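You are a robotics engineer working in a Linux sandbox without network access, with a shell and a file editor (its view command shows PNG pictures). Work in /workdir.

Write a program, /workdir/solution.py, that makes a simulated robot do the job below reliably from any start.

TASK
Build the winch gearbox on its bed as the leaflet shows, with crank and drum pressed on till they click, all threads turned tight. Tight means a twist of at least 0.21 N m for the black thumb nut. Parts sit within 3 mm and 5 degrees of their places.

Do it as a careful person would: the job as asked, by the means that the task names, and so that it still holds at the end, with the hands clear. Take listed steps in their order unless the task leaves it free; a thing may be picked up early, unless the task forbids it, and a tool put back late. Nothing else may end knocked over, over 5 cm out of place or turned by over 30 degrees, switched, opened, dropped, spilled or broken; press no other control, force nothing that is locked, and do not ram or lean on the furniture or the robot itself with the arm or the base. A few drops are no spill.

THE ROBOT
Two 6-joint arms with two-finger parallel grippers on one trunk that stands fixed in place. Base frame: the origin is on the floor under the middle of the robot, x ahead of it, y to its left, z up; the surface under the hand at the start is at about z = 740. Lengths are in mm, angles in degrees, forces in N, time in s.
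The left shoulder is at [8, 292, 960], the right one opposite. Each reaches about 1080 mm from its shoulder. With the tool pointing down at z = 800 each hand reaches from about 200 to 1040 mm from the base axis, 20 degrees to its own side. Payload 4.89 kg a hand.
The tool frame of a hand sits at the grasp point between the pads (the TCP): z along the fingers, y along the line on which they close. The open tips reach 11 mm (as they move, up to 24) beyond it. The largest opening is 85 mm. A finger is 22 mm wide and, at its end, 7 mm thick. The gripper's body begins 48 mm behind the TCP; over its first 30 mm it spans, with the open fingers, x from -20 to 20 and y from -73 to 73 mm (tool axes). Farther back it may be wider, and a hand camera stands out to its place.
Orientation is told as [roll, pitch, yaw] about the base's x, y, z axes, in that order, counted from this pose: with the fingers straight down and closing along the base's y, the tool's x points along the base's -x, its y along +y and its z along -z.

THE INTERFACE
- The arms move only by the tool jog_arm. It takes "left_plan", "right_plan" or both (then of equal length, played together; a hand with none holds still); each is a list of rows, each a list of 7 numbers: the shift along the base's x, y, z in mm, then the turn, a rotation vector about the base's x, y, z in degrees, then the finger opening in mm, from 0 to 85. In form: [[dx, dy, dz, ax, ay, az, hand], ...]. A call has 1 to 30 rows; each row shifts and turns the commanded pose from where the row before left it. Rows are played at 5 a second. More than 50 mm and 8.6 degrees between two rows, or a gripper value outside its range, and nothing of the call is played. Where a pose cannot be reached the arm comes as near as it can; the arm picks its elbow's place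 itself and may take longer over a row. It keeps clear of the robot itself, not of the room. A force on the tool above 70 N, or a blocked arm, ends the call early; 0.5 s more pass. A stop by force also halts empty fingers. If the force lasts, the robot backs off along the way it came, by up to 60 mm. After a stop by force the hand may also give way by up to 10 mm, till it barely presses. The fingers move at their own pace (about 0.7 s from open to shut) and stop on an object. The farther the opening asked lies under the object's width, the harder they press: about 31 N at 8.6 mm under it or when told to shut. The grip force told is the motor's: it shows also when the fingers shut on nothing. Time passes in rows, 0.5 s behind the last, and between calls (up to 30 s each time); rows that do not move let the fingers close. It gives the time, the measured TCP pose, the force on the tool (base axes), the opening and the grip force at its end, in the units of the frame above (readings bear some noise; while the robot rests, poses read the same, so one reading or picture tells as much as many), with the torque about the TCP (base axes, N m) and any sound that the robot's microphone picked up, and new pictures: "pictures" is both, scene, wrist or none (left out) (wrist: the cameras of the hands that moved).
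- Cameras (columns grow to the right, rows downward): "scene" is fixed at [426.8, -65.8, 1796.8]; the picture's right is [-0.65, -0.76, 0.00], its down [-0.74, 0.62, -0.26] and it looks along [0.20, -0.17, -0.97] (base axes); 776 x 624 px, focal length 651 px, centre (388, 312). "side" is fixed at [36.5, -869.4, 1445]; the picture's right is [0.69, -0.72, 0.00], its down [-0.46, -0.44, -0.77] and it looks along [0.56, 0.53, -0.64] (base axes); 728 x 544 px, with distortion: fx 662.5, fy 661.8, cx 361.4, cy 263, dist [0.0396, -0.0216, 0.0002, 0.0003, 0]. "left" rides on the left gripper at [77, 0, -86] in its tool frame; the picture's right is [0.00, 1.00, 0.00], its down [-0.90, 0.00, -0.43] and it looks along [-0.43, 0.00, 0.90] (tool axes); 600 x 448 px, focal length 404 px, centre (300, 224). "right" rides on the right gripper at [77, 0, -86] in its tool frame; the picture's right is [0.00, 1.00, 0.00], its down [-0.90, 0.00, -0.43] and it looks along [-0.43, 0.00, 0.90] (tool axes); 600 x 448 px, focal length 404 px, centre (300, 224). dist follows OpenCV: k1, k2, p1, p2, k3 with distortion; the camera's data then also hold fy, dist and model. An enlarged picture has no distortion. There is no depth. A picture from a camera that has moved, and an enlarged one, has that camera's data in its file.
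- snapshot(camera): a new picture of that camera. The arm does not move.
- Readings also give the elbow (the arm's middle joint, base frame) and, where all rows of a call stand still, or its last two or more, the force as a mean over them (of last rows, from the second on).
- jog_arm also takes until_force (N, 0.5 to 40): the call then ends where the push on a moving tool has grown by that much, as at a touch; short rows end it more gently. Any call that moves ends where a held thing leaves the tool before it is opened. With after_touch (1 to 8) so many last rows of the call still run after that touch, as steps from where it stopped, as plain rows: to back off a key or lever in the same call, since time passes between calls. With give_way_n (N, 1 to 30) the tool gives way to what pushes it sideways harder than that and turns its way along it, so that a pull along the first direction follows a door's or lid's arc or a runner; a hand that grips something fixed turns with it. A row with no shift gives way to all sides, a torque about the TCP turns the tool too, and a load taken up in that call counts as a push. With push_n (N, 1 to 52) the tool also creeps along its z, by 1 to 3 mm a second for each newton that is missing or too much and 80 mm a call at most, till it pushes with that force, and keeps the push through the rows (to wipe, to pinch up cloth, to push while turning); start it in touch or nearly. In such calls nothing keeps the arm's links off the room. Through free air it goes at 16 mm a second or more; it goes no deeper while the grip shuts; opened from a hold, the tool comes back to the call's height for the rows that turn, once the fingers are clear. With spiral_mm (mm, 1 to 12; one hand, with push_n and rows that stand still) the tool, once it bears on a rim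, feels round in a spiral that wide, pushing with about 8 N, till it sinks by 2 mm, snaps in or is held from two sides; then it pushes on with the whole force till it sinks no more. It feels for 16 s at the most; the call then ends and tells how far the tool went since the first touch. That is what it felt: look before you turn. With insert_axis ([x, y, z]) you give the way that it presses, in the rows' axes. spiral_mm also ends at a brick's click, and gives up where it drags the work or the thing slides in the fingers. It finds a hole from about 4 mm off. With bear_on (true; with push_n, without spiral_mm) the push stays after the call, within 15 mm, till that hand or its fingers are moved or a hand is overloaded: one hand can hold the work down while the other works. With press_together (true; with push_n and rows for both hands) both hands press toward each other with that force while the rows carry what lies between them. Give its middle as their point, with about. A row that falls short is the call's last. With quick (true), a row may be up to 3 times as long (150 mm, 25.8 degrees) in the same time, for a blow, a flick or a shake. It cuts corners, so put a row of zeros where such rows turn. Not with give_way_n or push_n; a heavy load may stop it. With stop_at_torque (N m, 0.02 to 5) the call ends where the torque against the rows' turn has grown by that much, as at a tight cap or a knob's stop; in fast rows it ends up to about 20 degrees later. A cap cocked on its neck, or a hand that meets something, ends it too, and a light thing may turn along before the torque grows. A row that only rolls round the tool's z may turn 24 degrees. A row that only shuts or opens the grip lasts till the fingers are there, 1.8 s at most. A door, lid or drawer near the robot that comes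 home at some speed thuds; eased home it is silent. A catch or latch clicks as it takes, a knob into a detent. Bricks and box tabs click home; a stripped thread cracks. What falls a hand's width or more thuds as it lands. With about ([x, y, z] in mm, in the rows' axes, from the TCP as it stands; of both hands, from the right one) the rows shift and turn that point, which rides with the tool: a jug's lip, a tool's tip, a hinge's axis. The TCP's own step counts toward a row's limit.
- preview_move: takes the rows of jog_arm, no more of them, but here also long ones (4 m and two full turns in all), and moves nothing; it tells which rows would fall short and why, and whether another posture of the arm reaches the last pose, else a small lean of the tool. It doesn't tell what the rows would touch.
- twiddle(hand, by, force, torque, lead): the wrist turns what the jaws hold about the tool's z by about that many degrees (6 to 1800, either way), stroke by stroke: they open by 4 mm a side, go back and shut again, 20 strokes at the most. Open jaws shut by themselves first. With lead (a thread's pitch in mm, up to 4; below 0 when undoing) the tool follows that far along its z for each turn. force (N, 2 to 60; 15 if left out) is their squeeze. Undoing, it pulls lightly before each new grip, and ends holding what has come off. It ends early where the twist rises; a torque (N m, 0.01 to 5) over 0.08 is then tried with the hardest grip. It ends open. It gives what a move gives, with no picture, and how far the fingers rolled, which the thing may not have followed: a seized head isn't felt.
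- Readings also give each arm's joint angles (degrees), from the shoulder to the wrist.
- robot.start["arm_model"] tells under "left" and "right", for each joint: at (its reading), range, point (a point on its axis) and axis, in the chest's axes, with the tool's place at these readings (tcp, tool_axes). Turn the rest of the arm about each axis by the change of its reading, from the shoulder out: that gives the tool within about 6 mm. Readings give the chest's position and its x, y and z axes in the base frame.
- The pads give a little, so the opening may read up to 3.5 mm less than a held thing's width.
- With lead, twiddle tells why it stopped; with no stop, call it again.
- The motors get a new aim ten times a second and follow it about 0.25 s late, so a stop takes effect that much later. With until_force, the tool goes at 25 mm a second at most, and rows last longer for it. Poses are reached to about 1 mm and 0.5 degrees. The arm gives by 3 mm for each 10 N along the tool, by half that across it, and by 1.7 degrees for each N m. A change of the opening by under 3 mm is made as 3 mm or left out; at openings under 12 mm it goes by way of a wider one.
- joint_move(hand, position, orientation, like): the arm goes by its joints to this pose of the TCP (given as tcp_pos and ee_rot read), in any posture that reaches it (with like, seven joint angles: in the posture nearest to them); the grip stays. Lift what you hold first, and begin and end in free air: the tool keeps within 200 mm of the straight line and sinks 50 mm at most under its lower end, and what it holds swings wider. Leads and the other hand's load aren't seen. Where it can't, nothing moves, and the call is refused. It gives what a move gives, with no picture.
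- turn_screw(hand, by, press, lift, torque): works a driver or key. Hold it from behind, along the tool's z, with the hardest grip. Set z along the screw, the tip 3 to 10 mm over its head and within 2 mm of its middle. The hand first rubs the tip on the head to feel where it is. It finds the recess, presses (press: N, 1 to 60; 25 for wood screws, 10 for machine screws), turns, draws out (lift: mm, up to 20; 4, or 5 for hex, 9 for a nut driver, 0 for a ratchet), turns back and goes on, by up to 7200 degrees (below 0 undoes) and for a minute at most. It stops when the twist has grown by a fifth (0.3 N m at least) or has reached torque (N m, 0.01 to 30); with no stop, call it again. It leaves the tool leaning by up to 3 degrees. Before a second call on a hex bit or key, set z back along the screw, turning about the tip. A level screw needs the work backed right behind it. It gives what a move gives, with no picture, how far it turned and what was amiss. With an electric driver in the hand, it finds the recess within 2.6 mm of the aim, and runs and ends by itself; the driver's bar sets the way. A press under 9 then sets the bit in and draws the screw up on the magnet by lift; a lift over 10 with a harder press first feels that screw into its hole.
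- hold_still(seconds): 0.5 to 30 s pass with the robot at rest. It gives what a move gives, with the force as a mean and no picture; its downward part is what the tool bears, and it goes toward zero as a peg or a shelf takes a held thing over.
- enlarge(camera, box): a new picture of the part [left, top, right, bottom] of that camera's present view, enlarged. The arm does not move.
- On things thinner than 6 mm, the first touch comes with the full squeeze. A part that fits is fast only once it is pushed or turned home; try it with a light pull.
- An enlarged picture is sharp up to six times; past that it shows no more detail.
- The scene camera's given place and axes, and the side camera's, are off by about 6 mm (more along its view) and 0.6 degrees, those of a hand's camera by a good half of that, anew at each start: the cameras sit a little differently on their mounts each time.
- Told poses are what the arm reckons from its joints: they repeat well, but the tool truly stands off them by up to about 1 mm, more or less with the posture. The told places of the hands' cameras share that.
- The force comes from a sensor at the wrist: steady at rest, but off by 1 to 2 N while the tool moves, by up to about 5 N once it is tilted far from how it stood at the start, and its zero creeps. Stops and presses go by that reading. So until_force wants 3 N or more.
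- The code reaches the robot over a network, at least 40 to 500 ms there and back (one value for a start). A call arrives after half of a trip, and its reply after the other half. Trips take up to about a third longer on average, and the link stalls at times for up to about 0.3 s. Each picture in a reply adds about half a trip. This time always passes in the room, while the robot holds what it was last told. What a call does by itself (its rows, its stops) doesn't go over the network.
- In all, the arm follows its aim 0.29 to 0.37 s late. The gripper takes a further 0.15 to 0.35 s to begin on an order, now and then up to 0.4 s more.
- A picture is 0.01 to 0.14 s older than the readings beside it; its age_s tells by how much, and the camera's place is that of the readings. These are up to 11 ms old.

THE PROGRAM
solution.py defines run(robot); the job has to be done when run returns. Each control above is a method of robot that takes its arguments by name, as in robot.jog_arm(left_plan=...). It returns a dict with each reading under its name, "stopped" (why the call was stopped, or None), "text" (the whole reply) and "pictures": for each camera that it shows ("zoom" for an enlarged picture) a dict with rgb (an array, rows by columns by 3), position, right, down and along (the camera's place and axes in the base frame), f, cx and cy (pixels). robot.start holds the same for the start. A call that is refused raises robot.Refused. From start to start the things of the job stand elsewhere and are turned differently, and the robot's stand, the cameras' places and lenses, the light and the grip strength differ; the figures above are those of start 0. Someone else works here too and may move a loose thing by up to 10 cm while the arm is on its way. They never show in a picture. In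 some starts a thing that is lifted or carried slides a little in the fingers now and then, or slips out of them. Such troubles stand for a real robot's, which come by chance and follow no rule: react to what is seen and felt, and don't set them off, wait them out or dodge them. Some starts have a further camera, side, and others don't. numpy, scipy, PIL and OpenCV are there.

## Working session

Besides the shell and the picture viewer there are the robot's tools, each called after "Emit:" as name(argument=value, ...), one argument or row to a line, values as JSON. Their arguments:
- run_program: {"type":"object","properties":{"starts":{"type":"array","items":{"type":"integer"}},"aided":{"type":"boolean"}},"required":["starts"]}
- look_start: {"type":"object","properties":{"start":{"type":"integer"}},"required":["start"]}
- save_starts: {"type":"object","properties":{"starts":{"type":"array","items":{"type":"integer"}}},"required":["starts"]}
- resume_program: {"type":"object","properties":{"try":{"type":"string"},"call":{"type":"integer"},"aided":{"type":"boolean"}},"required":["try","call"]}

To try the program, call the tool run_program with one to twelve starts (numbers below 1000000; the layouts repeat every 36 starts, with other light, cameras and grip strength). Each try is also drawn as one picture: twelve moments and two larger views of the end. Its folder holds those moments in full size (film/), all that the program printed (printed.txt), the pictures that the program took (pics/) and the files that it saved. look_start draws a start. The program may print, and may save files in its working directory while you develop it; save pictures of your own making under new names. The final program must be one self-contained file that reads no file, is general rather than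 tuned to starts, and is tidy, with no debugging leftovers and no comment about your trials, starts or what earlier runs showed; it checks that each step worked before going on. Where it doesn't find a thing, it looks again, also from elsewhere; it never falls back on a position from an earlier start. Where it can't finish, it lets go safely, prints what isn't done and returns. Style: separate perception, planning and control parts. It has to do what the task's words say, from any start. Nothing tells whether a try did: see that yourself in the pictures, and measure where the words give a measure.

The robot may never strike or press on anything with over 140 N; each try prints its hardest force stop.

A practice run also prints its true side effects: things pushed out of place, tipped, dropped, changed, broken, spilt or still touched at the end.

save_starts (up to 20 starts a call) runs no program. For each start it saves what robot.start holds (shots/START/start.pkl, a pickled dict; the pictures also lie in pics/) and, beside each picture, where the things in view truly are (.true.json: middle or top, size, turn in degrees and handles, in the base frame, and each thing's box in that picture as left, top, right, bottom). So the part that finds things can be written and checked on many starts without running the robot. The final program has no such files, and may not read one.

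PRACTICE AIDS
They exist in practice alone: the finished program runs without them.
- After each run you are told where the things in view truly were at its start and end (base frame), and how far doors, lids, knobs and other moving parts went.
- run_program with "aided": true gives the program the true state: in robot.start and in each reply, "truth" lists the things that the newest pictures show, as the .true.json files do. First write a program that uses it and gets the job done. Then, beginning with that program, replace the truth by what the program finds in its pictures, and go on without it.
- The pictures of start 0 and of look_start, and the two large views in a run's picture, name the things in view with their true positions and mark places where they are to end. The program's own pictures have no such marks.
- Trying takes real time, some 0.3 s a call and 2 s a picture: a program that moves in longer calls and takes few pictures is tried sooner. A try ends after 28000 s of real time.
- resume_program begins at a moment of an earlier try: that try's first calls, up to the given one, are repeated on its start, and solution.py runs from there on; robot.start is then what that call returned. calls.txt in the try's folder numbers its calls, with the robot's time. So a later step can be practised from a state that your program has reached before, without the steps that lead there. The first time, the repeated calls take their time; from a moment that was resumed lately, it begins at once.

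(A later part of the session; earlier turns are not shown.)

```bash
cd /workdir; cat src/24_fallen* src/40_arm*
```

```text
# ======================================================================================
# Perception: parts that were moved or have fallen, in any pose
# ======================================================================================

def colour_patches(view, shape, z):
    """Patches of the shape's colour that could be it, at about that height: the pixel in the middle
    of each, and by what factor its area is off."""
    usual = ConvexHull(np.vstack(shape.painted or shape.bodies)).area / 4
    mask = cv2.morphologyEx(np.uint8(view.colour(shape.colour) > 0.5), cv2.MORPH_CLOSE, disc(1.5 * view.bench_scale()))
    _, _, stats, middles = cv2.connectedComponentsWithStats(mask * np.uint8(view.clear))
    shares = [area / view.scale(view.on_plane(middle, z)) ** 2 / usual for area, middle in zip(stats[1:, 4], middles[1:])]
    return [(middle, max(share, 1 / share)) for middle, share in zip(middles[1:], shares) if 0.15 < share < 2.6]


def likely_places(views, kind, table, near, examined):
    """Where else than at the examined places the views show something like the part, best first.
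    A standing axle mirrors the bench and shows only its end."""
    ranked, places = [], []
    for shape, z in [(kind, table + 12)] + [(AXLE_END, table + AXLE.height)] * (kind is AXLE):
        for view in views:
            for pixel, odd in colour_patches(view, shape, z):
                place = view.on_plane(pixel, z)
                if all(np.linalg.norm(place - other) > 20 for other in examined):
                    ranked.append((np.linalg.norm(place - near) + 60 * odd, place))
    for _, place in sorted(ranked, key=lambda item: item[0]):
        if all(np.linalg.norm(place - other) > 35 for other in places):
            places.append(place)
    return places


def triangulate(views, shape, near):
    """The point near this one at which the rays to patches of the shape's colour meet; None if they don't."""
    planes, sums = [], []
    for view in views:
        patches = [(np.linalg.norm(view.on_plane(pixel, near[2]) - near) + 8 * odd, pixel)
                   for pixel, odd in colour_patches(view, shape, near[2])]
        if patches:
            ray = view.on_plane(min(patches, key=lambda patch: patch[0])[1], near[2]) - view.camera.at
            planes.append(np.eye(3) - np.outer(ray, ray) / (ray @ ray))
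            sums.append(planes[-1] @ view.camera.at)
    point = np.linalg.solve(sum(planes) + 0.003 * np.eye(3), sum(sums) + 0.003 * near)
    return point if len(planes) > 1 and np.linalg.norm(point - near) < 80 else None


class Silhouettes:
    """Fits a part's outline to its colour round a point in several views."""

    def __init__(self, views, kind, point):
        self.views, self.kind, self.bodies, self.sights = views, kind, kind.painted or kind.bodies, []
        self.middle = np.vstack(self.bodies).mean(0)
        self.radius = np.linalg.norm(np.vstack(self.bodies) - self.middle, axis=1).max()
        for view in views:
            pixel, half = view.project(point), (self.radius + 14) * view.scale(point)
            (left, top), (right, bottom) = (np.clip(pixel + d, 0, view.shape[::-1]).astype(int) for d in (-half, half))
            if right > left and bottom > top:
                colour, clear = (image[top:bottom, left:right] for image in (view.colour(kind.colour), view.clear))
                colour = clear * cv2.morphologyEx(colour, cv2.MORPH_CLOSE, disc(2 * view.scale(point)))
                self.sights.append((view, (left, top, right, bottom), colour.copy(), clear.copy(), colour.sum()))

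    def overlap(self, pose):
        """What outline and colour have in common, as a share of what either covers."""
        common, either = 0.0, 1.0
        for view, window, colour, clear, area in self.sights:
            mask = view.outline([pose(body) for body in self.bodies], window)
            both = colour[mask > 0].sum()
            common, either = common + both, either + area + clear[mask > 0].sum() - both
        return common / either

    def marks(self, pose):
        """How well the marks on its ends bear the pose out; the outline hardly tells which way up a part is."""
        evidence = 0.0
        for end, sign in ((pose, 1), (flipped(self.kind, pose), -1 if self.kind.plain_top else 1)):
            for view in self.views:
                sight_line = view.camera.at - end.at
                facing = -end.axes[:, 2] @ sight_line / np.linalg.norm(sight_line)
                dark, light = (view.sample(view.rgb, end(circle(radius))).mean() + 0.01 for radius in self.kind.mark)
                if facing > 0.25 and view.sample(view.clear, end(circle(max(self.kind.mark)))).mean() > 0.7:
                    evidence += sign * facing * (0.8 - min(dark / light, 1.2))
        return 0.0 if self.kind.reversible else evidence / len(self.views)

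    def centred(self, point, axes):
        return Pose(point - axes @ self.middle, axes)

    def overturned(self, pose):
        return self.centred(pose(self.middle), flipped(self.kind, pose).axes)

    def polish(self, pose, freedoms):
        """Nudges the pose ever more finely along these of the shifts and turns."""
        moves = (np.eye(6) * np.repeat([1, np.degrees(1.5 / self.radius)], 3))[freedoms]
        best = self.overlap(pose)
        for size in (4, 2, 1, 0.5):
            before = -1.0
            while best > before:
                before = best
                for move in size * np.vstack([moves, -moves]):
                    trial = self.centred(pose(self.middle) + move[:3], turned(move[3:]) @ pose.axes)
                    best, pose = max((best, pose), (self.overlap(trial), trial), key=lambda option: option[0])
        return pose

    def laid(self, pose, levels):
        """The pose turned on to the face that points down most nearly, and put on the nearest level."""
        corners = np.vstack(self.kind.bodies)
        normals = ConvexHull(pose(corners)).equations[:, :3]
        turn = Rotation.align_vectors(-UP, normals[np.argmin(normals[:, 2])])[0].as_matrix()
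        pose = self.centred(pose(self.middle), turn @ pose.axes)
        bottom = pose(corners)[:, 2].min()
        return pose.shifted(UP * (min(levels, key=lambda level: abs(level - bottom)) - bottom))

    def fit(self, point, levels):
        """The likeliest pose; lying flat on one of the levels counts in its favour."""
        turns = np.arange(0, self.kind.period or 1, 30)
        angles = [(turn, tilt, yaw) for turn in turns for tilt in range(0, 181, 18)
                  for yaw in np.linspace(0, 360, 1 + int(19 * np.sin(np.radians(tilt))), endpoint=False)]
        trials = [self.centred(point, axes) for axes in Rotation.from_euler("zyz", angles, degrees=True).as_matrix()]
        starts = []
        for pose in sorted(trials, key=self.overlap, reverse=True):
            if len(starts) < 6 and all(self.angle(pose, other) > 40 for other in starts):
                starts.append(pose)
        free = [self.polish(pose, range(6)) for pose in starts]
        free.append(self.polish(self.overturned(max(free, key=self.overlap)), range(6)))
        free = [self.overturned(pose) if self.kind.reversible and pose.axes[2, 2] < 0 else pose for pose in free]
        options = [(pose, 0.0) for pose in free] + [(self.polish(self.laid(pose, levels), [0, 1, 5]), 0.04) for pose in free]
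        return max(options, key=lambda option: self.overlap(option[0]) + 0.3 * self.marks(option[0]) + option[1])[0]

    def angle(self, a, b):
        cosines = (a.axes * b.axes).sum(0)[[0, 2] if self.kind.period else [2]]
        return np.degrees(np.arccos(np.clip((np.abs(cosines) if self.kind.reversible else cosines).min(), -1, 1)))


def find_standing_axle(views, near, table, known):
    """An axle that stands on the bench or on the bed's plate near that point, by the edges of its end."""
    views = [view.less([thing for thing in known if thing.kind.colour in ("steel", "glint")], 1.0) for view in views]
    rows = grid(np.arange(-30, 30.1), np.arange(-30, 30.1), [0], [0])
    for level in (table, table + PLATE_TOP):
        edges = Rings(AXLE.rings, Pose(np.append(near[:2], level)))
        row = rows[np.argmax(sum(edges.score(view, rows, 0.8) for view in views))]
        row = climb(lambda rows: sum(edges.score(view, rows) for view in views), row, [0.4, 0.4, 0, 0], rounds=2)
        if np.mean([edges.support(view, row) for view in views]) > 0.5:
            return Thing(AXLE, edges.moved(row))
    return None


def find_pose(views, kind, near, known, levels_at):
    """The part of this kind near that point, however it lies; None if there is none.
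    levels_at(point) gives the heights of what it could lie on, the bench first."""
    def cleared(point):
        rough = Thing(kind, Pose(point - UP * kind.height / 2))
        return [view.less_misleading(known, rough) for view in views]

    table = levels_at(near)[0]
    standing_axle = kind is AXLE and find_standing_axle(views, near, table, known)
    if standing_axle:
        return standing_axle
    near = np.append(near[:2], table + 12)
    point = triangulate(cleared(near), kind, near)
    if point is None:
        return None
    outlines = Silhouettes(cleared(point), kind, point)
    pose = outlines.fit(point, levels_at(point) + [table + REST.height] * (kind is BRIDGE))
    if outlines.overlap(pose) < 0.47:
        return None
    return Thing(kind, pose if kind.period else pose @ Pose.level([0, 0, 0], bearing(pose.axes[2])))


def find_again(views, thing, others, levels_at):
    """The pose of a thing that may have been pushed or toppled."""
    for view in views if thing.upright else ():
        pose = sight(view, thing, others)
        if pose:
            return pose
    return (find_pose(views, thing.kind, thing.middle, others, levels_at) or thing).pose
# ======================================================================================
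# Control: the arms
# ======================================================================================

ROW_SHIFT, ROW_TURN, MOST_ROWS = 45.0, 7.5, 30
FEELING_STEP, FEELING_FORCE = 3.0, 8.0


def rows_through(stances):
    poses = [tool_pose(stance) for stance in stances]
    return [[*(b.at - a.at), *Rotation.from_matrix(b.axes @ a.axes.T).as_rotvec(degrees=True)]
            for a, b in zip(poses, poses[1:])]


def rows_along(way, pace):
    """Rows for the way through these stances, slowing down at its ends and at sharp corners."""
    corners = [way[0]]
    for stance in way[1:]:
        if np.abs(stance - corners[-1]).max() > 0.2:
            corners.append(stance)
    steps = np.diff(corners, axis=0) / np.repeat([ROW_SHIFT, ROW_TURN], 3) / pace
    lengths = np.linalg.norm(steps, axis=1)
    marks = np.append(0, np.cumsum(lengths))
    bends = np.linalg.norm(np.diff(steps / lengths[:, None], axis=0), axis=1)
    halts, stops = [0, *marks[1:-1][bends > 0.72], marks[-1]], [0]
    for a, b in zip(halts, halts[1:]):
        count = int(np.ceil(b - a)) + 2
        shares = np.minimum(np.minimum(np.arange(1, count + 1), np.arange(count, 0, -1)), 3)
        stops += list(a + (b - a) * np.cumsum(shares) / shares.sum())
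    return rows_through(np.column_stack([np.interp(stops, marks, values) for values in np.transpose(corners)]))


class Arm:
    """One arm with its gripper and its camera."""

    def __init__(self, robot, hand):
        self.robot, self.hand, self.reading = robot, hand, robot.start
        self.opening, self.heard = FULL_OPENING, ""
        self.lens = robot.start["pictures"][hand]
        self.camera = self.pose.inverse() @ camera_pose(self.lens)
        self.mount, self.gains = Pose(np.zeros(3)), white_balance(self.lens["rgb"], np.ones(3))

    @property
    def stance(self):
        return unwound(self.hand, np.append(self.reading[f"{self.hand}_tcp_pos"], self.reading[f"{self.hand}_ee_rot"]))

    @property
    def pose(self):
        return tool_pose(self.stance)

    @property
    def width(self):
        return self.reading[f"{self.hand}_width"]

    def call(self, control, **given):
        """Runs a control, and gives the reason why it stopped early, if it did."""
        try:
            self.reading = getattr(self.robot, control)(**given)
        except self.robot.Refused as refusal:
            raise Trouble(f"{control} was refused: {refusal}")
        self.heard += f" {self.reading.get('heard') or ''}"
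        return self.reading["stopped"]

    def jog(self, rows, **options):
        plan = [[*map(float, row), float(self.opening)] for row in rows]
        return self.call("jog_arm", **{f"{self.hand}_plan": plan}, **options)

    def follow(self, way, pace=1.0):
        """Moves through free air along these stances, and makes up for what is missing at the end."""
        for rest in (way, way[-1:]):
            rows = rows_along([self.stance, *rest], pace)
            for part in np.array_split(rows, len(rows) // (MOST_ROWS - 1) + 1):
                stopped = self.jog([*part, np.zeros(6)])
                if stopped:
                    raise Trouble(stopped)
            if np.linalg.norm((self.stance - way[-1])[:3]) < 2.5:
                return
        raise Trouble(f"the {self.hand} hand did not get where it was sent")

    def feel(self, goal):
        """Moves slowly towards the goal till it touches something. Gives the way that is left."""
        start, goal = self.stance, unwound(self.hand, goal)
        count = int(np.clip(np.linalg.norm((goal - start)[:3]) / FEELING_STEP, 1, MOST_ROWS))
        self.jog(rows_through(np.linspace(start, goal, count + 1)), until_force=FEELING_FORCE)
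        return np.linalg.norm((self.stance - goal)[:3])

    def press(self, force, turns, **options):
        """Pushes straight down with that force for as many rows as there are turns about the upright."""
        self.jog([[0, 0, 0, 0, 0, turn] for turn in turns], push_n=force, insert_axis=[0, 0, -1], **options)

    def grip(self, opening):
        self.opening = min(opening, FULL_OPENING)
        self.jog([np.zeros(6)])

    def back_off(self, by=BACK_OFF):
        self.follow([backed_off(self.stance, by)], pace=0.5)

    def look(self, point=None, size=0.0):
        """A new view: the whole picture, or the part that shows so many mm round the point."""
        whole = np.array(self.lens["rgb"].shape[1::-1])
        corner, extent = np.zeros(2), whole
        if point is not None:
            camera = self.pose @ self.camera @ self.mount
            extent = whole * np.clip(size * self.lens["f"] / np.linalg.norm(point - camera.at) / whole[1], 0.25, 1)
            corner = np.clip(project(self.lens, camera, point) - extent / 2, 0, whole - extent)
        window = [int(round(value)) for value in (*corner, *(corner + extent))]
        picture = self.robot.enlarge(camera=self.hand, box=window)["pictures"]["zoom"]
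        if point is None:
            self.gains = white_balance(picture["rgb"], self.gains)
        fingers = [self.pose(body) for body in finger_bodies(self.width, 0.5)]
        return View(picture, self.mount, white_balance(picture["rgb"], self.gains), fingers)


@dataclass
class Bench:
    """What is known about the things on the bench."""
    bed: Pose = field(default_factory=lambda: Pose.level(UP * BENCH_TOP))
    fixed: list = field(default_factory=list)
    loose: list = field(default_factory=list)
    fitted: list = field(default_factory=list)
    missing: list = field(default_factory=list)     # each with the pose in which it was last known
    spots: np.ndarray = None

    @property
    def table(self):
        return self.bed.at[2]

    def things(self, but=None):
        return [thing for thing in self.fixed + self.loose + self.fitted if thing is not but]

    def relief(self, but=None):
        return Relief(self.table, self.things(but))

    def racked(self, thing):
        """Whether it is an axle that stands in the rack."""
        return thing.kind is AXLE and thing.upright and abs(thing.pose.at[2] - self.table - RACK_FLOOR) < 2

    def file(self, thing, under=None):
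        """Moves the thing to that list, or takes it out of all."""
        for things in (self.fixed, self.loose, self.fitted, self.missing):
            things[:] = [other for other in things if other is not thing] + [thing] * (things is under)


class Hands:
    """Moves either arm about the bench while the other one waits out of the way."""

    def __init__(self, robot, bench):
        self.arms, self.bench = {hand: Arm(robot, hand) for hand in ("left", "right")}, bench

    def travel(self, arm, stance, load=None):
        """`load` is the held thing, with its pose in the tool frame."""
        points = [finger_points(round(arm.width))]
        points.append(load.pose(part_points(load.kind)) if load else finger_points(round(arm.opening)))
        area = self.bench.bed.at + CARRY_AREA if load else None
        arm.follow(self.bench.relief().route(arm.hand, arm.stance, stance, np.vstack(points), area), 0.55 if load else 1.0)

    def park(self, but=None):
        for hand, arm in self.arms.items():
            if hand != but and np.abs(arm.stance - PARKED[hand]).max() > 10:
                self.travel(arm, PARKED[hand])

    def send(self, hand, stance, opening):
        self.park(but=hand)
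        arm = self.arms[hand]
        arm.opening = min(opening, FULL_OPENING)
        self.travel(arm, stance)
        return arm
```

```bash
cd /workdir; cat src/30_plan*
```

```text
# ======================================================================================
# Planning: reach and room
# ======================================================================================

TIGHT, EASY, WIDE = 2.5, 7.0, 13.0    # sideways margins round obstacles
HEADROOM = 10.0                       # kept over obstacles on the way
TRAVEL_HEIGHT = 62.0                  # over the bench, where no loose part stands higher
CARRY_HEIGHT = 8.0                    # the same for a held part, which should not have far to fall
CLIMB = 0.8                           # the slope on which a way rises to an obstacle
BACK_OFF = 75.0                       # from a grip to the place from which the hand looks at it
RELEASE_GAP = 10.0                    # by which the fingers open to let go
DROP_HEIGHT = 3.0                     # from which a part may settle on the bench
DOME = np.vstack([-UP, circle(0.6, -0.8, 8), circle(0.92, -0.38, 12)])


def arm_posture(hand, stances):
    """For each stance: how much reach the arm has to spare (below 0 where it can't take it), points along
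    its wrist and forearm, and the yaw that the stance has when the last joint stays within its range."""
    axes = tool_axes(stances)
    wrist = stances[:, :3] - HAND_LENGTH * axes[:, :, 2] - SHOULDERS[hand]
    swing = np.arcsin(np.clip(WRIST_OFFSETS[hand] / np.hypot(wrist[:, 0], wrist[:, 1]), -1, 1))
    azimuth = np.degrees(np.arctan2(wrist[:, 1], wrist[:, 0]) - swing)
    side = heading(azimuth + 90)
    pivot = np.cross(axes[:, :, 2], side)
    bend = np.linalg.norm(pivot, axis=1, keepdims=True)
    pivot /= np.maximum(bend, 1e-6)
    knuckle = wrist - WRIST_LINK * pivot
    cuff = knuckle - WRIST_OFFSETS[hand] * side
    span = np.linalg.norm(cuff, axis=1, keepdims=True)
    along = (UPPER_ARM ** 2 - FOREARM ** 2 + span ** 2) / (2 * span)
    elbow = (along * cuff + np.sqrt(np.maximum(UPPER_ARM ** 2 - along ** 2, 0)) * np.cross(cuff, side)) / span
    twist = np.degrees(np.arctan2((pivot * axes[:, :, 1]).sum(1), -(pivot * axes[:, :, 0]).sum(1)))
    apart = [np.linalg.norm((wrist + SHOULDERS[hand] - place[OTHER[hand]][:3])[:, :2], axis=1) - room
             for place, room in ((SHOULDERS, 300), (PARKED, 210))]
    spare = np.min([813 - span[:, 0], span[:, 0] - 210, 300 * (bend[:, 0] - 0.35), 3 * (168 - np.abs(twist)),
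                    (cuff * heading(azimuth)).sum(1) - 120, *apart], 0)
    links = np.stack([knuckle, (knuckle + cuff) / 2] + [cuff + t * (elbow - cuff) for t in (0, 0.2, 0.4, 0.6)], 1)
    return spare, links + SHOULDERS[hand], azimuth - twist + wrapped(stances[:, YAW] - azimuth + twist)


def unwound(hand, stance):
    return np.append(stance[:YAW], arm_posture(hand, np.array([stance], float))[2])


def backed_off(stances, by):
    stances = np.array(stances, float)
    stances[..., :3] -= by * tool_axes(stances)[..., 2]
    return stances


def between(start, goal):
    """Stances closely spaced on the straight way."""
    count = int(max(np.linalg.norm((goal - start)[:3]) / 12, np.linalg.norm((goal - start)[3:]) / 5)) + 2
    return np.linspace(start, goal, count)


def surface_points(bodies, spacing):
    points = []
    for body in bodies:
        hull, n = ConvexHull(body), int(np.ptp(body, axis=0).max() / spacing) + 1
        weights = np.array([(i, j, n - i - j) for i in range(n + 1) for j in range(n + 1 - i)]) / n
        dense = (weights @ body[hull.simplices]).reshape(-1, 3)
        points += [body[hull.vertices], dense[np.unique(np.round(dense / spacing), axis=0, return_index=True)[1]]]
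    return np.vstack(points)


@cache
def finger_points(opening):
    bodies = finger_bodies(opening)
    return np.vstack([surface_points(bodies[:2], 7), surface_points(bodies[2:], 13)])


@cache
def wrist_points():
    return surface_points(WRIST_BODIES, 22)


@cache
def part_points(kind):
    return surface_points(kind.bodies, 10)


class Relief:
    """The height of all that stands on the bench, on a grid."""
    LOW, STEP, SHAPE = np.array([0.0, -1200.0]), 2.0, (800, 1200)

    def __init__(self, table, things):
        self.table, self.heights, self._grown = table, np.full(self.SHAPE, table, np.float32), {}
        for thing in things:
            for body in thing.bodies():
                self._add(body)

    def _cells(self, points):
        cells = np.rint((points[..., :2] - self.LOW) / self.STEP).astype(int)
        return np.clip(cells[..., 0], 0, self.SHAPE[0] - 1), np.clip(cells[..., 1], 0, self.SHAPE[1] - 1)

    def _add(self, body):
        (i0, i1), (j0, j1) = self._cells(np.array([body.min(0), body.max(0)]))
        places = self.LOW + self.STEP * grid(np.arange(i0, i1 + 1), np.arange(j0, j1 + 1))
        faces = ConvexHull(body).equations
        slopes = np.where(np.abs(faces[:, 2]) < 1e-6, 1e-6, faces[:, 2])
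        limits = -(places @ faces[:, :2].T + faces[:, 3]) / slopes
        top, bottom = limits[:, slopes > 0].min(1), limits[:, slopes < 0].max(1)
        window = self.heights[i0:i1 + 1, j0:j1 + 1]
        window[:] = np.maximum(window, np.where(top >= bottom, top, -np.inf).reshape(window.shape))

    def under(self, points, margin):
        """The greatest height within the margin round each point."""
        if margin not in self._grown:
            cells = np.arange(-int(margin / self.STEP), int(margin / self.STEP) + 1) * self.STEP
            self._grown[margin] = cv2.dilate(self.heights, np.uint8(np.hypot(cells, cells[:, None]) <= margin + 0.5))
        return self._grown[margin][self._cells(points)]

    def levels(self, point):
        """The heights on which something at this point could lie, the bench first."""
        return sorted({self.table, *np.round(self.under(point + circle(10), 0), 1)})

    def drop(self, thing, margin=EASY):
        """How far the thing could sink; below 0 if it stands in or close by something."""
        points = thing.pose(part_points(thing.kind))
        return (points[:, 2] - self.under(points, margin)).min()

    def covers(self, thing):
        """Whether some of the thing lies under something that it would catch in rising."""
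        points = thing.pose(part_points(thing.kind))
        return self.under(points, 0).max() > points[:, 2].max() + 5

    def gap(self, stances, points, margin, floor=0.0):
        """For each stance, how far the tool with these points of its frame could still sink."""
        placed = points @ tool_axes(stances).swapaxes(1, 2) + stances[:, None, :3]
        return (placed[..., 2] - np.maximum(self.under(placed, margin), self.table + floor)).min(1)

    def arm_gap(self, hand, stances, margin):
        """The same for wrist, hand camera and forearm."""
        links = (arm_posture(hand, stances)[1][:, :, None] + 56 * DOME).reshape(len(stances), -1, 3)
        return np.minimum((links[..., 2] - self.under(links, margin)).min(1), self.gap(stances, wrist_points(), margin))

    def open_tracks(self, start, goal, area):
        """Pairs of turning points for ways that keep within the area and pass over few things, best first."""
        def cost(a, b):
            points = a[..., None, :] + np.linspace(0, 1, 40)[:, None] * (b - a)[..., None, :]
            risky = sum(self.under(points, margin) > self.table + 1 for margin in (WIDE, 2 * WIDE, 3 * WIDE))
            outside = ((points < area[0]) | (points > area[1]))[..., :2].any(-1)
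            return np.linalg.norm(b - a, axis=-1) * (1 + (2 * risky + 6 * outside).mean(-1))

        start, goal = start[:3], np.append(goal[:2], start[2])
        firsts = np.vstack([start, grid(*(np.arange(a, b, 35) for a, b in zip(area[0][:2], area[1][:2])), start[2:])])
        seconds = np.vstack([goal, goal + circle(100, count=16)])
        totals = cost(start, firsts)[:, None] + cost(firsts[:, None], seconds) + cost(seconds, goal)
        return [(firsts[k // len(seconds)], seconds[k % len(seconds)]) for k in np.argsort(totals, axis=None)[:60:3]]

    def route(self, hand, start, goal, points, area=None):
        """Stances that lead from start to goal clear of everything. For a held part give the area:
        it then goes low and over bare bench as far as it can."""
        start, goal = unwound(hand, start), unwound(hand, goal)
        near = np.append(start[:3] + goal[:3] + SHOULDERS[hand] * [0.5, 0.5, 0], start[3:] + goal[3:]) / [2.5, 2.5, 2, 2, 2, 2]
        detours = [[], [np.append(start[:3], goal[3:])], [np.append(goal[:3], start[3:])], [near],
                   [np.append(near[:3], start[3:]), np.append(near[:3], goal[3:])]]
        if area is not None:
            low = np.array([*goal[:2], min(start[2], goal[2]), *goal[3:]])
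            detours = [[np.append(first, start[3:]), np.append(second, goal[3:]), low]
                       for first, second in self.open_tracks(start, goal, area)] + detours
        best = (-25.0, None)
        for margin, detour in itertools.product((WIDE, EASY), detours):
            corners = [start, *detour] + ([] if len(detour) == 3 else [goal])
            track = np.vstack([between(a, b) for a, b in zip(corners, corners[1:])])
            gap = np.minimum(self.gap(track, points, margin, TRAVEL_HEIGHT if area is None else CARRY_HEIGHT),
                             self.arm_gap(hand, track, margin))
            run = np.append(0, np.cumsum(np.linalg.norm(np.diff(track, axis=0) * [1, 1, 0, 2, 2, 2], axis=1)))
            ramps = track[:, 2] - gap + HEADROOM - CLIMB * np.maximum(np.abs(run[:, None] - run) - 12, 0)
            track[:, 2] = np.maximum(track[:, 2], ramps.max(1))
            best = max(best, (arm_posture(hand, track)[0].min(), [*track, goal]), key=lambda option: option[0])
            if best[0] > 0:
                break
        if not best[1]:
            raise Trouble(f"no free way for the {hand} hand")
        return best[1]

    def viewpoint(self, hand, target, distance, yaw, slant):
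        """A stance from which the hand camera sees the target over the finger tips, as nearly as
        can be from that distance, towards that yaw and that far from straight down."""
        aim = CAMERA_TILT / 2
        options = grid(aim - slant + np.arange(-48, 25, 6), yaw + np.arange(-180, 180, 15), distance * np.array([1, 1.25, 1.6, 2]))
        stances = np.column_stack([np.zeros((len(options), 4)), options[:, :2]])
        axes = tool_axes(stances)
        rays = axes @ [-np.sin(np.radians(aim)), 0, np.cos(np.radians(aim))]
        stances[:, :3] = target - options[:, 2:] * rays - axes @ CAMERA_AT
        costs = (np.abs(options[:, 0] - aim + slant) + 0.5 * np.abs(options[:, 1] - yaw) + 40 * (options[:, 2] / distance))
        usable = (arm_posture(hand, stances)[0] > 5) & (np.abs(options[:, 0]) < 50)
        for k in np.flatnonzero(usable)[np.argsort(costs[usable])]:
            stance = stances[k:k + 1]
            if min(self.gap(stance, finger_points(FULL_OPENING), WIDE, TRAVEL_HEIGHT),
                   self.arm_gap(hand, stance, WIDE)) > HEADROOM:
                return stance[0], costs[k]
        return None, np.inf


# ======================================================================================
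# Planning: how to take a part and where to put it
# ======================================================================================

@dataclass(eq=False)
class Grip:
    tool: Pose      # in the part's frame
    width: float
    exact: bool     # whether it holds the part truly enough to put it in
    cost: float


@dataclass
class Transfer:
    hand: str
    source: Pose    # of the part
    grip: Grip
    opening: float
    goal: Pose      # of the part
    seats: bool     # whether the goal is its seat

    def stances(self):
        return list(stances_for([self.source, self.goal], self.grip.tool))


@cache
def part_faces(kind):
    return [ConvexHull(body).equations for body in kind.bodies]


def fingers_clear(kind, tool, width):
    """Whether the fingers can close to that width without touching the part before."""
    fingers = tool(np.vstack([finger_points(width + gap) for gap in (4, 12, 24)]))
    return all((fingers @ faces[:, :3].T + faces[:, 3]).max(1).min() > 1 for faces in part_faces(kind))


@cache
def girth_grips(kind, steepest):
    """All ways in which the pads can hold the part across its axis, best first.
    The fingers come from at most `steepest` off that axis."""
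    tilts = [(lean, 0) for lean in np.arange(-180, 180, 7.5) if abs(lean) <= steepest]
    tilts += [(0, roll) for roll in (-24, -18, -12, -6, 6, 12, 18, 24) if kind.period]
    rises, grips = (0, 3, -3, 4.5, 6, 10, -7) + (14, 18, 23) * (steepest > 90), []
    for (rank, girth), (lean, roll), side in itertools.product(enumerate(kind.girths), tilts, kind.sides):
        axes, depth = tool_axes([0, 0, 0, roll, lean, side]), tip_depth(girth.width)
        frame = Pose.level([girth.x, 0, 0], side)
        flanks = frame(grid([0], [-girth.width / 2, girth.width / 2], np.linspace(girth.low, girth.high, 41)))
        corner = PAD_HALF_WIDTH * abs(axes[2, 0]) + girth.width / 2 * abs(axes[2, 1])
        for offset, rise in itertools.product(np.linspace(-9, 9, 9 if girth.width < 12 else 5), rises):
            tool = Pose(frame([offset, 0, girth.tips + rise + corner]) - depth * axes[:, 2], axes)
            tool = tool.shifted(axes[:, 1] * tool.inverse()(flanks.mean(0))[1])
            x, _, z = tool.inverse()(flanks).T
            covered = (np.abs(x) <= PAD_HALF_WIDTH - 1) & (z <= depth - 0.5 * abs(axes[2, 0])) & (z >= depth - PAD_LENGTH)
            bite = covered.reshape(2, -1).mean(1).min() * (girth.high - girth.low)
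            if bite >= (2 if kind is BRIDGE else 3.5) and fingers_clear(kind, tool, girth.width):
                wanting = max(min(girth.high - max(girth.low, girth.tips), 10) - bite, 0)
                cost = (abs(lean) + 3 * abs(roll) + min(abs(wrapped(side, 180)), 30) + abs(rise) + offset ** 2 / 4
                        + 3 * wanting + 20 * rank)
                squares_it = not roll or (kind is BRIDGE and abs(roll) <= 12 and bite >= 7.5)
                grips.append(Grip(tool, girth.width, not rank and bite >= 3.5 and squares_it, cost))
    return sorted(grips, key=lambda grip: grip.cost)


@cache
def end_grips(kind):
    """The ways to hold a lying part by its two ends."""
    grips = []
    for turn, offset, bite in itertools.product(range(90, 450, 30 if kind.period else 180), (0, -5, 5, -8, 8, -10, 10), (2.5, 6)):
        axes = tool_axes([0, 0, 0, 90, 0, turn])
        tool = Pose(UP * kind.height / 2 + axes @ [offset, 0, bite - tip_depth(kind.height)], axes)
        if fingers_clear(kind, tool, kind.height):
            grips.append(Grip(tool, kind.height, False, 3 * abs(offset) - bite))
    return sorted(grips, key=lambda grip: grip.cost)


def stances_for(poses, tool):
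    return np.array([stance_of(pose @ tool) for pose in poses])


def alike(kind, pose):
    """The poses in which the part looks just as in this one."""
    ends = [pose] + [flipped(kind, pose)] * bool(kind.reversible and pose.axes[2, 2] < 0.7)
    return [end @ Pose.level([0, 0, 0], turn) for end in ends for turn in np.arange(0, 360, kind.period or 15)]


def stance_costs(relief, hand, stances, width, opening, lift):
    """How awkward it is to grip or let go in each stance, with room for that lift; infinite where
    it cannot be done."""
    costs = np.full(len(stances), np.inf)
    usable = np.flatnonzero(tool_axes(stances)[:, 2, 2] < -0.42)
    if len(usable):
        moved = [stances[usable], backed_off(stances[usable], BACK_OFF), raised(stances[usable], lift)]
        spare = np.full(len(stances), -1.0)
        spare[usable] = arm_posture(hand, np.vstack(moved))[0].reshape(3, -1).min(0)
        usable = np.flatnonzero(spare > 0)
    for apart, back in ((opening, 0), (width, 0), (opening, 25), (opening, 50), (opening, BACK_OFF)):
        if len(usable):
            placed = backed_off(stances[usable], back)
            usable = usable[(relief.gap(placed, finger_points(apart), TIGHT) > 0.4) & (relief.arm_gap(hand, placed, EASY) > 5)]
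    if len(usable):
        cramped = sum(relief.gap(stances[usable], finger_points(opening), wider) < 0.4 for wider in (EASY, WIDE))
        cramped += relief.arm_gap(hand, stances[usable], WIDE) < 2 * HEADROOM
        costs[usable] = 15 * cramped + np.maximum(12 - spare[usable], 0) + 0.5 * np.abs(stances[usable, ROLL])
    return costs


def shunning(stances, failed):
    """Extra costs for the stances that are like those in which something went wrong before."""
    offsets = stances[:, None] - np.reshape(failed, (-1, 6))
    offsets[..., YAW] = wrapped(offsets[..., YAW])
    return 30 * np.exp(-np.linalg.norm(offsets, axis=-1) / 30).sum(1)


def free_spots(relief, spots, near):
    """Of these bare spots, some with room all round and within easy reach of the right hand."""
    reach = np.linalg.norm((spots - SHOULDERS["right"])[:, :2], axis=1)
    spots = spots[(reach > 400) & (reach < 820) & (relief.under(spots, 52) <= relief.table + 1)]
    spots, chosen = spots[np.argsort(np.linalg.norm(spots - near, axis=1))], []
    for spot in spots:
        if all(np.linalg.norm(spot - other) > 45 for other in chosen):
            chosen.append(spot)
    return chosen[:25]


def standing(kind, spots, attitudes, relief):
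    """Poses of the part on the bench at these spots, tilted in one of these ways, in which it touches nothing."""
    points, poses = part_points(kind), []
    for spot, axes, yaw in itertools.product(spots, attitudes, np.arange(0, 360, 30)):
        pose = Pose(np.zeros(3), turned(UP * yaw) @ axes)
        pose = pose.shifted(spot - pose(UP * kind.height / 2) * [1, 1, 0] - UP * pose(points)[:, 2].min())
        if relief.under(pose(points), WIDE).max() <= relief.table + 1:
            poses.append(pose)
    return poses


def handy(relief, kind, poses):
    """Of these poses of a lying part, those in which the right hand can take it at a slant from its
    top end, as it must to stand it up."""
    stances = np.array([[*pose(UP * kind.height / 2) + 30 * UP, 0, lean, bearing(pose.axes[:, 2]) + turn]
                        for pose in poses for lean, turn in ((48, 0), (-48, 180))]).reshape(-1, 6)
    costs = stance_costs(relief, "right", stances, 0, 40, 70).reshape(-1, 2).min(1)
    return [pose for pose, cost in zip(poses, costs) if cost < 10] or poses


def destinations(relief, thing, seat_pose, spots):
    """Where the thing may go next, best first: whether that is its seat, its poses there, and the grips
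    for it. A part that cannot be stood up in one go is set down leaning, so that it tips the rest
    of the way, or else brought into the open as it lies."""
    kind = thing.kind
    if thing.upright or kind is AXLE:
        yield True, alike(kind, seat_pose), [grip for grip in girth_grips(kind, 60 if kind is AXLE else 23) if grip.exact]
    near = free_spots(relief, spots, thing.middle)
    if kind is AXLE:
        grips, goals = girth_grips(kind, 120), handy(relief, kind, standing(kind, near, [turned([0, 90, 0])], relief))
    elif thing.upright:
        grips, goals = girth_grips(kind, 60), standing(kind, near, [np.eye(3)], relief)
    else:
        grips, goals = girth_grips(kind, 180), handy(relief, kind, standing(kind, near, [thing.pose.axes], relief))
        for tilt in (0, 15, 35, 55, 70, 90):
            if tilt < max(thing.tilt - 40, 1):
                attitudes = [turned(tilt * heading(turn + 90)) for turn in np.arange(0, (tilt and kind.period) or 1, 90)]
                yield False, standing(kind, near[:6], attitudes, relief), grips
    yield False, goals, grips
    yield False, goals, end_grips(kind)


def plan_transfer(relief, thing, seat_pose, spots, yaw_now, failed):
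    """The easiest way to bring the thing to its seat with the right hand, or else with either hand
    to a handier place; None if there is none. It shuns the stances that have failed, and never picks
    from one that has failed twice."""
    sources = alike(thing.kind, thing.pose)

    @cache
    def picks_with(grip, hand, opening):
        picks, lift = stances_for(sources, grip.tool), 70 if thing.kind is AXLE else 45
        shunned = shunning(picks, failed)
        shunned[shunned > 50] = np.inf
        return picks, stance_costs(relief, hand, picks, grip.width, opening, lift) + shunned

    for seats, goals, grips in destinations(relief, thing, seat_pose, spots):
        best = (np.inf, None)
        for grip, hand, gap in itertools.product(grips if goals else [], ["right"] + ["left"] * (not seats), (22, 10)):
            cost = grip.cost + 25 * (hand == "left") + 20 * (gap < 22)
            if cost >= best[0]:
                continue
            picks, pick_costs = picks_with(grip, hand, grip.width + gap)
            if cost + pick_costs.min() >= best[0]:
                continue
            places = raised(stances_for(goals, grip.tool), 0 if seats else DROP_HEIGHT)
            place_costs = stance_costs(relief, hand, places, grip.width, grip.width + RELEASE_GAP, 70) + shunning(places, failed)
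            place_costs += 0.02 * np.linalg.norm(places[:, :3] - thing.middle, axis=1) * (not seats)
            pick_yaws, place_yaws = arm_posture(hand, picks)[2], arm_posture(hand, places)[2]
            totals = (cost + (pick_costs + 0.02 * np.abs(pick_yaws - yaw_now))[:, None] + place_costs
                      + 0.04 * np.abs(pick_yaws[:, None] - place_yaws))
            i, j = np.unravel_index(np.argmin(totals), totals.shape)
            if totals[i, j] < best[0]:
                best = (totals[i, j], Transfer(hand, sources[i], grip, grip.width + gap, goals[j], seats))
        if best[1]:
            return best[1]
    return None


def plan_drag(relief, thing):
    """How shut finger tips can bear on the thing and drag it towards the open: the hand, its stance
    and the shift. None if they cannot get at it."""
    points = thing.pose(part_points(thing.kind))

    def crowding(shift):
        way = points + np.linspace(0, 1, 10)[:, None, None] * shift
        blocked = (relief.under(way, 0) > way[..., 2] + 3).sum(1).max()
        near = [relief.under(way[-1], margin) > relief.table + 1 for margin in (EASY, WIDE, 2 * WIDE, 3 * WIDE)]
        return 0.1 * blocked + np.mean(near)

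    places = points[np.unique(np.round(points[:, :2] / 8), axis=0, return_index=True)[1]]
    stances = np.array([[*place, 0, lean, yaw] for place in places for lean in (0, 20, -20) for yaw in range(-180, 180, 30)])
    tips = finger_points(0)[finger_points(0)[:, 2] > tip_depth(0) - 1]
    stances[:, :3] -= tip_depth(0) * tool_axes(stances)[:, :, 2]
    stances[:, 2] -= Relief(relief.table, [thing]).gap(stances, tips, 0)
    shifts = np.vstack([circle(length, count=16) for length in (20, 35, 50)])
    for shift in sorted(shifts, key=crowding)[:8]:
        for hand in ("right", "left"):
            costs = np.linalg.norm((stances[:, :3] - thing.middle)[:, :2], axis=1) + np.abs(stances[:, LEAN])
            for share in (0, 0.5, 1):
                usable = costs < np.inf
                costs[usable] += stance_costs(relief, hand, stances[usable] + np.append(share * shift, [0, 0, 0]), 0, 0, 45) / 3
            if costs.min() < np.inf:
                return hand, stances[np.argmin(costs)], shift
    return None


def settled_hold(measured, grip):
    """The part's pose in the tool frame once the pads have centred and squared it."""
    error = measured @ grip
    lean = Rotation.from_matrix(error.axes).as_rotvec(degrees=True)[1]
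    return Pose(error.at * [1, 0, 1], turned([0, lean, 0])) @ grip.inverse()
```

```bash
cd /workdir; cat src/45_scout*; cat dev/h_drop.py; cat dev/h_main.py
```

```text
# ======================================================================================
# Control: looking round
# ======================================================================================

SURVEY_DISTANCE = 430.0
SURVEY = [("left", x, 540) for x in (260, 20, -220)] + [("right", -220, 170), ("right", -220, -270), ("right", 20, -270),
                                                        ("right", 260, -270), ("right", 260, 170), ("right", 20, 170)]
SURVEY_SHIFTS = [(0, 0, 0), (-90, 110, 0), (40, -400, 0)]
# Distance, yaw and slant of the views of the bed from which each hand camera is calibrated.
CALIBRATION = {"right": [(280, 0, 12), (190, -90, 12), (200, -150, 12), (190, 0, 30), (180, 0, 0), (190, 90, 12), (200, 150, 12)],
               "left": [(330, -45, 40), (200, -45, 40), (220, -100, 30), (220, 10, 30)]}
SEATED = 2.5    # how far off its seat a part may seem to sit


def view_size(kind):
    """How many mm a close view of such a part should show."""
    return 45 + 2 * max(abs(x) + radius for x, _, radius in kind.rings)


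class Scout:
    """Carries the hand cameras about, and keeps what is known of the bench up to date."""

    def __init__(self, hands, bench):
        self.hands, self.bench = hands, bench

    def view(self, target, distance, yaw=0.0, slant=0.0, size=None, hands=("right", "left")):
        """A list with one view of the target; empty if no hand gets to see it."""
        relief = self.bench.relief()
        options = [(*relief.viewpoint(hand, target, distance, yaw, slant), hand) for hand in hands]
        stance, cost, hand = min(options, key=lambda option: option[1] + 40 * (option[2] == "left"))
        if stance is None:
            return []
        try:
            arm = self.hands.send(hand, stance, FULL_OPENING)
        except Trouble:
            return []
        return [arm.look(target, size) if size else arm.look()]

    def survey(self, shift):
        """Views of the whole workplace, by hand."""
        views = {"left": [], "right": []}
        for hand, x, y in SURVEY:
            views[hand] += self.view(self.bench.bed.at + [x, y, 0] + shift, SURVEY_DISTANCE, hands=[hand])
        return views

    def explore(self):
        """Finds the bed, what stands round it, and the parts; calibrates the hand cameras on the way."""
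        bench = self.bench
        bench.fixed = [Thing(Kind("unseen", "", [box([200, -1100, 0], [1500, 1100, 275])]), bench.bed)]
        self.hands.park()
        bench.bed = self.look_for_bed()
        surveys = self.survey(SURVEY_SHIFTS[0])
        views = surveys["left"] + surveys["right"]
        self.note_fixtures(views)
        for hand in ("right", "left"):
            mount = self.calibrate_hand(hand)
            for view in surveys[hand]:
                view.remount(mount)
        self.note_fixtures(views)
        bench.spots = find_bare_spots(self.chart(views), bench.table)
        self.note_parts(views)
        for shift in SURVEY_SHIFTS[1:]:
            if any(self.lacking(kind) for kind in KIT):
                self.note_parts(sum(self.survey(shift).values(), []))

    def look_for_bed(self):
        views = []
        for x, y in itertools.product((650, 850, 450), (-300, 50, -600)):
            views += self.view(np.array([x, y, BENCH_TOP]), SURVEY_DISTANCE, slant=10, hands=["right"])
            bed = find_bed(views, BENCH_TOP) if views else None
            if bed:
                return bed
        raise Defeat("the bed is not found")

    def calibrate_hand(self, hand):
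        arm, views = self.hands.arms[hand], []
        for farther in (0, 40):
            for distance, yaw, slant in CALIBRATION[hand]:
                views += self.view(self.bench.bed([0, 0, BUSH_TOP]), distance + farther, yaw, slant, 150, [hand])
            try:
                arm.mount, self.bench.bed = calibrate(views, self.bench.bed, hand == "left")
                return arm.mount
            except Trouble as trouble:
                print(f"{hand} camera: {trouble}")
        if hand == "right":
            raise Defeat("the right hand camera cannot be calibrated")
        return arm.mount

    def chart(self, views):
        return Chart(views, self.bench.bed.at + [-340, -600, 0], self.bench.bed.at + [440, 560, 0])

    def unexplained(self, views, but=None):
        """The views with only the bench top left in them, and what is not yet known on it."""
        known = [thing for thing in self.bench.things() if thing.kind is not but]
        return [view.less(known, 2.0, self.bench.bed.at + box(*BENCH_AREA)) for view in views]

    def known(self, kind):
        return [thing for thing in self.bench.loose if thing.kind is kind]

    def lacking(self, kind):
        return KIT[kind] - sum(thing.kind is kind for thing in self.bench.loose + self.bench.fitted)

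    def note_fixtures(self, views):
        bed = self.bench.bed
        self.bench.fixed = [Thing(kind, bed) for kind in BED] + find_leaflets(views, bed) + find_clutter(views, bed)

    def note_parts(self, views):
        """Looks for the parts that are still lacking, as they were laid out."""
        bench = self.bench
        if self.lacking(BRIDGE):
            pose = find_bridge(self.chart(self.unexplained(views)), bench.table + REST.height)
            if pose:
                self.note(Thing(BRIDGE, pose))
        for kinds in ([SHORT_SPACER, LONG_SPACER, PINION, DOUBLE_GEAR, DRUM_GEAR, CRANK, DRUM], [NUT]):
            wanted = {kind: self.lacking(kind) for kind in kinds if self.lacking(kind)}
            bench.loose += find_parts(self.unexplained(views), wanted, bench.table)
        if self.lacking(AXLE):
            self.note_rack(views)

    def note(self, thing):
        """A bridge that seems to float lies on its rest."""
        if thing.kind is BRIDGE and thing.upright and self.bench.relief().drop(thing, 0) > REST.height - 3:
            self.bench.fixed.append(Thing(REST, thing.pose.shifted(-UP * REST.height)))
        self.bench.loose.append(thing)

    def note_rack(self, views):
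        """Finds the rack, and looks into each of its slots."""
        bench = self.bench
        before = [thing for thing in bench.things() if thing.kind is RACK or bench.racked(thing)]
        pose = find_rack(self.chart(views), bench.table, self.lacking(AXLE) + sum(map(bench.racked, before)))
        axles = []
        for x in RACK_SLOTS if pose else ():
            axle = Thing(AXLE, pose @ Pose.level([x, 0, RACK_FLOOR]))
            for view in self.view(axle.pose(UP * AXLE.height), 190, 0, 10, view_size(AXLE) + 30):
                axles += [Thing(AXLE, seen) for seen in [sight(view, axle, [])] if seen]
        if axles:
            for thing in before:
                bench.file(thing)
            bench.fixed.append(Thing(RACK, pose))
            bench.loose += axles

    def find(self, kind):
        """The loose parts of this kind, after a search if one went missing or none is known."""
        bench, examined = self.bench, []
        lost = [thing for thing in bench.missing if thing.kind is kind]
        near = np.append(lost[0].middle[:2], bench.table) if lost else bench.bed.at
        for shift in [None] * bool(lost) + SURVEY_SHIFTS:
            if self.lacking(kind) and (lost or not self.known(kind)):
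                views = sum(self.survey(shift).values() if shift else (self.view(near, 340, yaw, 8) for yaw in (0, 120)), [])
                if views and kind is AXLE and (shift or bench.racked(lost[0])):
                    self.note_rack(views)
                for place in likely_places(self.unexplained(views, but=PLATE), kind, bench.table, near, examined)[:4]:
                    if self.lacking(kind):
                        examined.append(place)
                        self.examine(kind, place)
        for thing in lost:
            bench.file(thing)
        if not self.known(kind):
            raise Defeat(f"no {kind.name} is found")
        return self.known(kind)

    def examine(self, kind, place):
        """Looks at the place from all sides, and notes the part if it is there. In falling it may
        have struck the small parts round it."""
        bench, length = self.bench, np.ptp(np.vstack(kind.bodies), axis=0).max()
        views = sum((self.view(place, 170 + 0.7 * length, yaw, 28, 90 + length) for yaw in (150, 60, -30, -120)), [])
        for other in bench.loose:
            near = np.linalg.norm((other.middle - place)[:2]) < 45 + length / 2
            if near and other.kind.colour != kind.colour and other.kind not in (AXLE, BRIDGE):
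                other.pose = find_again(views, other, bench.things(but=other), bench.relief(but=other).levels)
        relief = bench.relief()
        thing = find_pose(views, kind, place, bench.things(), relief.levels)
        if thing and relief.drop(thing) < REST.height + 3:
            self.note(thing)

    def height_on_pin(self, thing, rises):
        """By how much the thing sits over the pose in which it is believed to be; None if it is gone.
        The right hand has just backed off from it."""
        kind, arm, top = thing.kind, self.hands.arms["right"], thing.pose(UP * thing.kind.height)
        views, yaw = [arm.look(top, view_size(kind))], arm.stance[YAW]
        for turns in ([-110], [110, 180]):
            for turn in turns:
                views += self.view(top, 170 + 100 * (kind is BRIDGE), yaw + turn * np.sign(yaw + 0.1), 25, view_size(kind), ["right"])
            rise = sight_on_pin(views, kind, thing.pose, rises)
            if rise is not None and abs(rise) <= SEATED:
                break
        return rise
# ---------------------------------------------------------------- dev harness: the real program, recorded
import traceback as _tb, time as _time
_print, _log = print, open('log.txt', 'w')
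_state = {}
STOP_AFTER = None


def print(*a):
    r = _state['rec']
    _print(f"[{r._n} t={r.time:.0f}]", *a, file=_log, flush=True)
    if str(a[0]).startswith(('end', 'Trace')):
        _print(f"[{r._n}]", *a)


def _snapshot(builder):
    b = builder.bench
    out = {name: [(t.kind.name, t.kind.colour, t.kind.bodies if t.kind.name in ('clutter', 'unseen') else None, t.pose.at.copy(), t.pose.axes.copy()) for t in getattr(b, name)]
           for name in ('fixed', 'loose', 'fitted', 'missing')}
    out['bed'] = (b.bed.at.copy(), b.bed.axes.copy())
    out['arms'] = {h: (a.mount.at.copy(), a.mount.axes.copy(), np.array(a.gains), a.opening) for h, a in builder.hands.arms.items()}
    out['to_do'] = len(builder.to_do)
    held = builder.load
    out['held'] = held and (held.arm.hand, held.thing.kind.name, held.hold.at.copy(), held.hold.axes.copy())
    return out


class _Rec(Recorder):
    time = 0.0

    def _save(self, name, given, reply):
        self.time = reply.get('time_s', self.time)
        NOTE.clear()
        if 'builder' in _state:
            NOTE.update(_snapshot(_state['builder']))
        NOTE['stack'] = [f.name for f in _tb.extract_stack() if f.filename.endswith('solution.py')][2:-2]
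        NOTE['cpu'] = _time.process_time()
        Recorder._save(self, name, given, reply)


class _Dropper:
    """dev only: lets go of the part somewhere along its first carry, to practise the recovery"""
    def __init__(self, rec):
        self.rec, self.Refused, self.start, self.done = rec, rec.Refused, rec.start, set()
        self.rng = np.random.default_rng(int(abs(sum(rec.start['right_tcp_pos'])) * 1000) + SEED)
        self.first = self.rng.choice(FIRSTS)

    def __getattr__(self, name):
        return getattr(self.rec, name)

        b = _state['builder']; step = len(STEPS) - len(b.to_do)
        stack = [f.name for f in _tb.extract_stack()]
        if b.load and 'travel' in stack and step not in self.done and step >= self.first:
            key = [k for k in given if k.endswith('_plan')][0]; rows = [list(r) for r in given[key]]
            end = b.load.arm.stance[:2] + np.sum(rows, 0)[:2]
            last = np.linalg.norm(end - b.to_do[0].pose(b.bed if hasattr(b, 'bed') else b.bench.bed, 0).at[:2]) < 45
            if len(rows) > 8 and (last or self.rng.random() < 0.3):
                self.done.add(step)
                if self.rng.random() < CHANCE:
                    k = int(self.rng.integers(3, len(rows) - 2))
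                    rows = rows[:k + 3]
                    for r in rows[k:]:
                        r[6] = b.load.width + 12
                    self.rec.jog_arm(**{key: rows + [[0.0] * 6 + [rows[-1][6]]] * (len(rows) < 30)})
                    reply = dict(self.rec.jog_arm(**{key: [[0.0] * 7]}))
                    reply['stopped'] = 'injected drop'
                    return reply
        return self.rec.jog_arm(**given)


SEED, FIRSTS, CHANCE = 2, [0, 0, 2, 4, 6, 9], 0.8
_Builder = Builder


class Builder(_Builder):
    def __init__(self, robot):
        _Builder.__init__(self, robot)
        _state['builder'] = self
        if STOP_AFTER is not None:
            self.to_do = self.to_do[:STOP_AFTER]


_run = run


def run(robot):
    _state['rec'] = _Rec(robot)
    try:
        _run(_Dropper(_state['rec']))
    except Exception:
        print(_tb.format_exc()[-900:])
    print(f"end, {len(_state['builder'].to_do)} to do, cpu {_time.process_time():.0f}, t {_state['rec'].time:.0f}")
# ---------------------------------------------------------------- dev harness: the real program, recorded
import traceback as _tb, time as _time
_print, _log = print, open('log.txt', 'w')
_state = {}
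STOP_AFTER = None


def print(*a):
    r = _state['rec']
    _print(f"[{r._n} t={r.time:.0f}]", *a, file=_log, flush=True)
    if not str(a[0]).startswith('done:'):
        _print(f"[{r._n}]", *a)


def _snapshot(builder):
    b = builder.bench
    out = {name: [(t.kind.name, t.kind.colour, t.kind.bodies if t.kind.name in ('clutter', 'unseen') else None, t.pose.at.copy(), t.pose.axes.copy()) for t in getattr(b, name)]
           for name in ('fixed', 'loose', 'fitted', 'missing')}
    out['bed'] = (b.bed.at.copy(), b.bed.axes.copy())
    out['arms'] = {h: (a.mount.at.copy(), a.mount.axes.copy(), np.array(a.gains), a.opening) for h, a in builder.hands.arms.items()}
    out['to_do'] = len(builder.to_do)
    held = builder.load
    out['held'] = held and (held.arm.hand, held.thing.kind.name, held.hold.at.copy(), held.hold.axes.copy())
    return out


class _Rec(Recorder):
    time = 0.0

    def _save(self, name, given, reply):
        self.time = reply.get('time_s', self.time)
        NOTE.clear()
        if 'builder' in _state:
            NOTE.update(_snapshot(_state['builder']))
        NOTE['stack'] = [f.name for f in _tb.extract_stack() if f.filename.endswith('solution.py')][2:-2]
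        NOTE['cpu'] = _time.process_time()
        Recorder._save(self, name, given, reply)


_Builder = Builder


class Builder(_Builder):
    def __init__(self, robot):
        _Builder.__init__(self, robot)
        _state['builder'] = self
        if STOP_AFTER is not None:
            self.to_do = self.to_do[:STOP_AFTER]


_run = run


def run(robot):
    _state['rec'] = _Rec(robot)
    try:
        _run(_state['rec'])
    except Exception:
        print(_tb.format_exc()[-900:])
    print(f"end, {len(_state['builder'].to_do)} to do, cpu {_time.process_time():.0f}, t {_state['rec'].time:.0f}")
```

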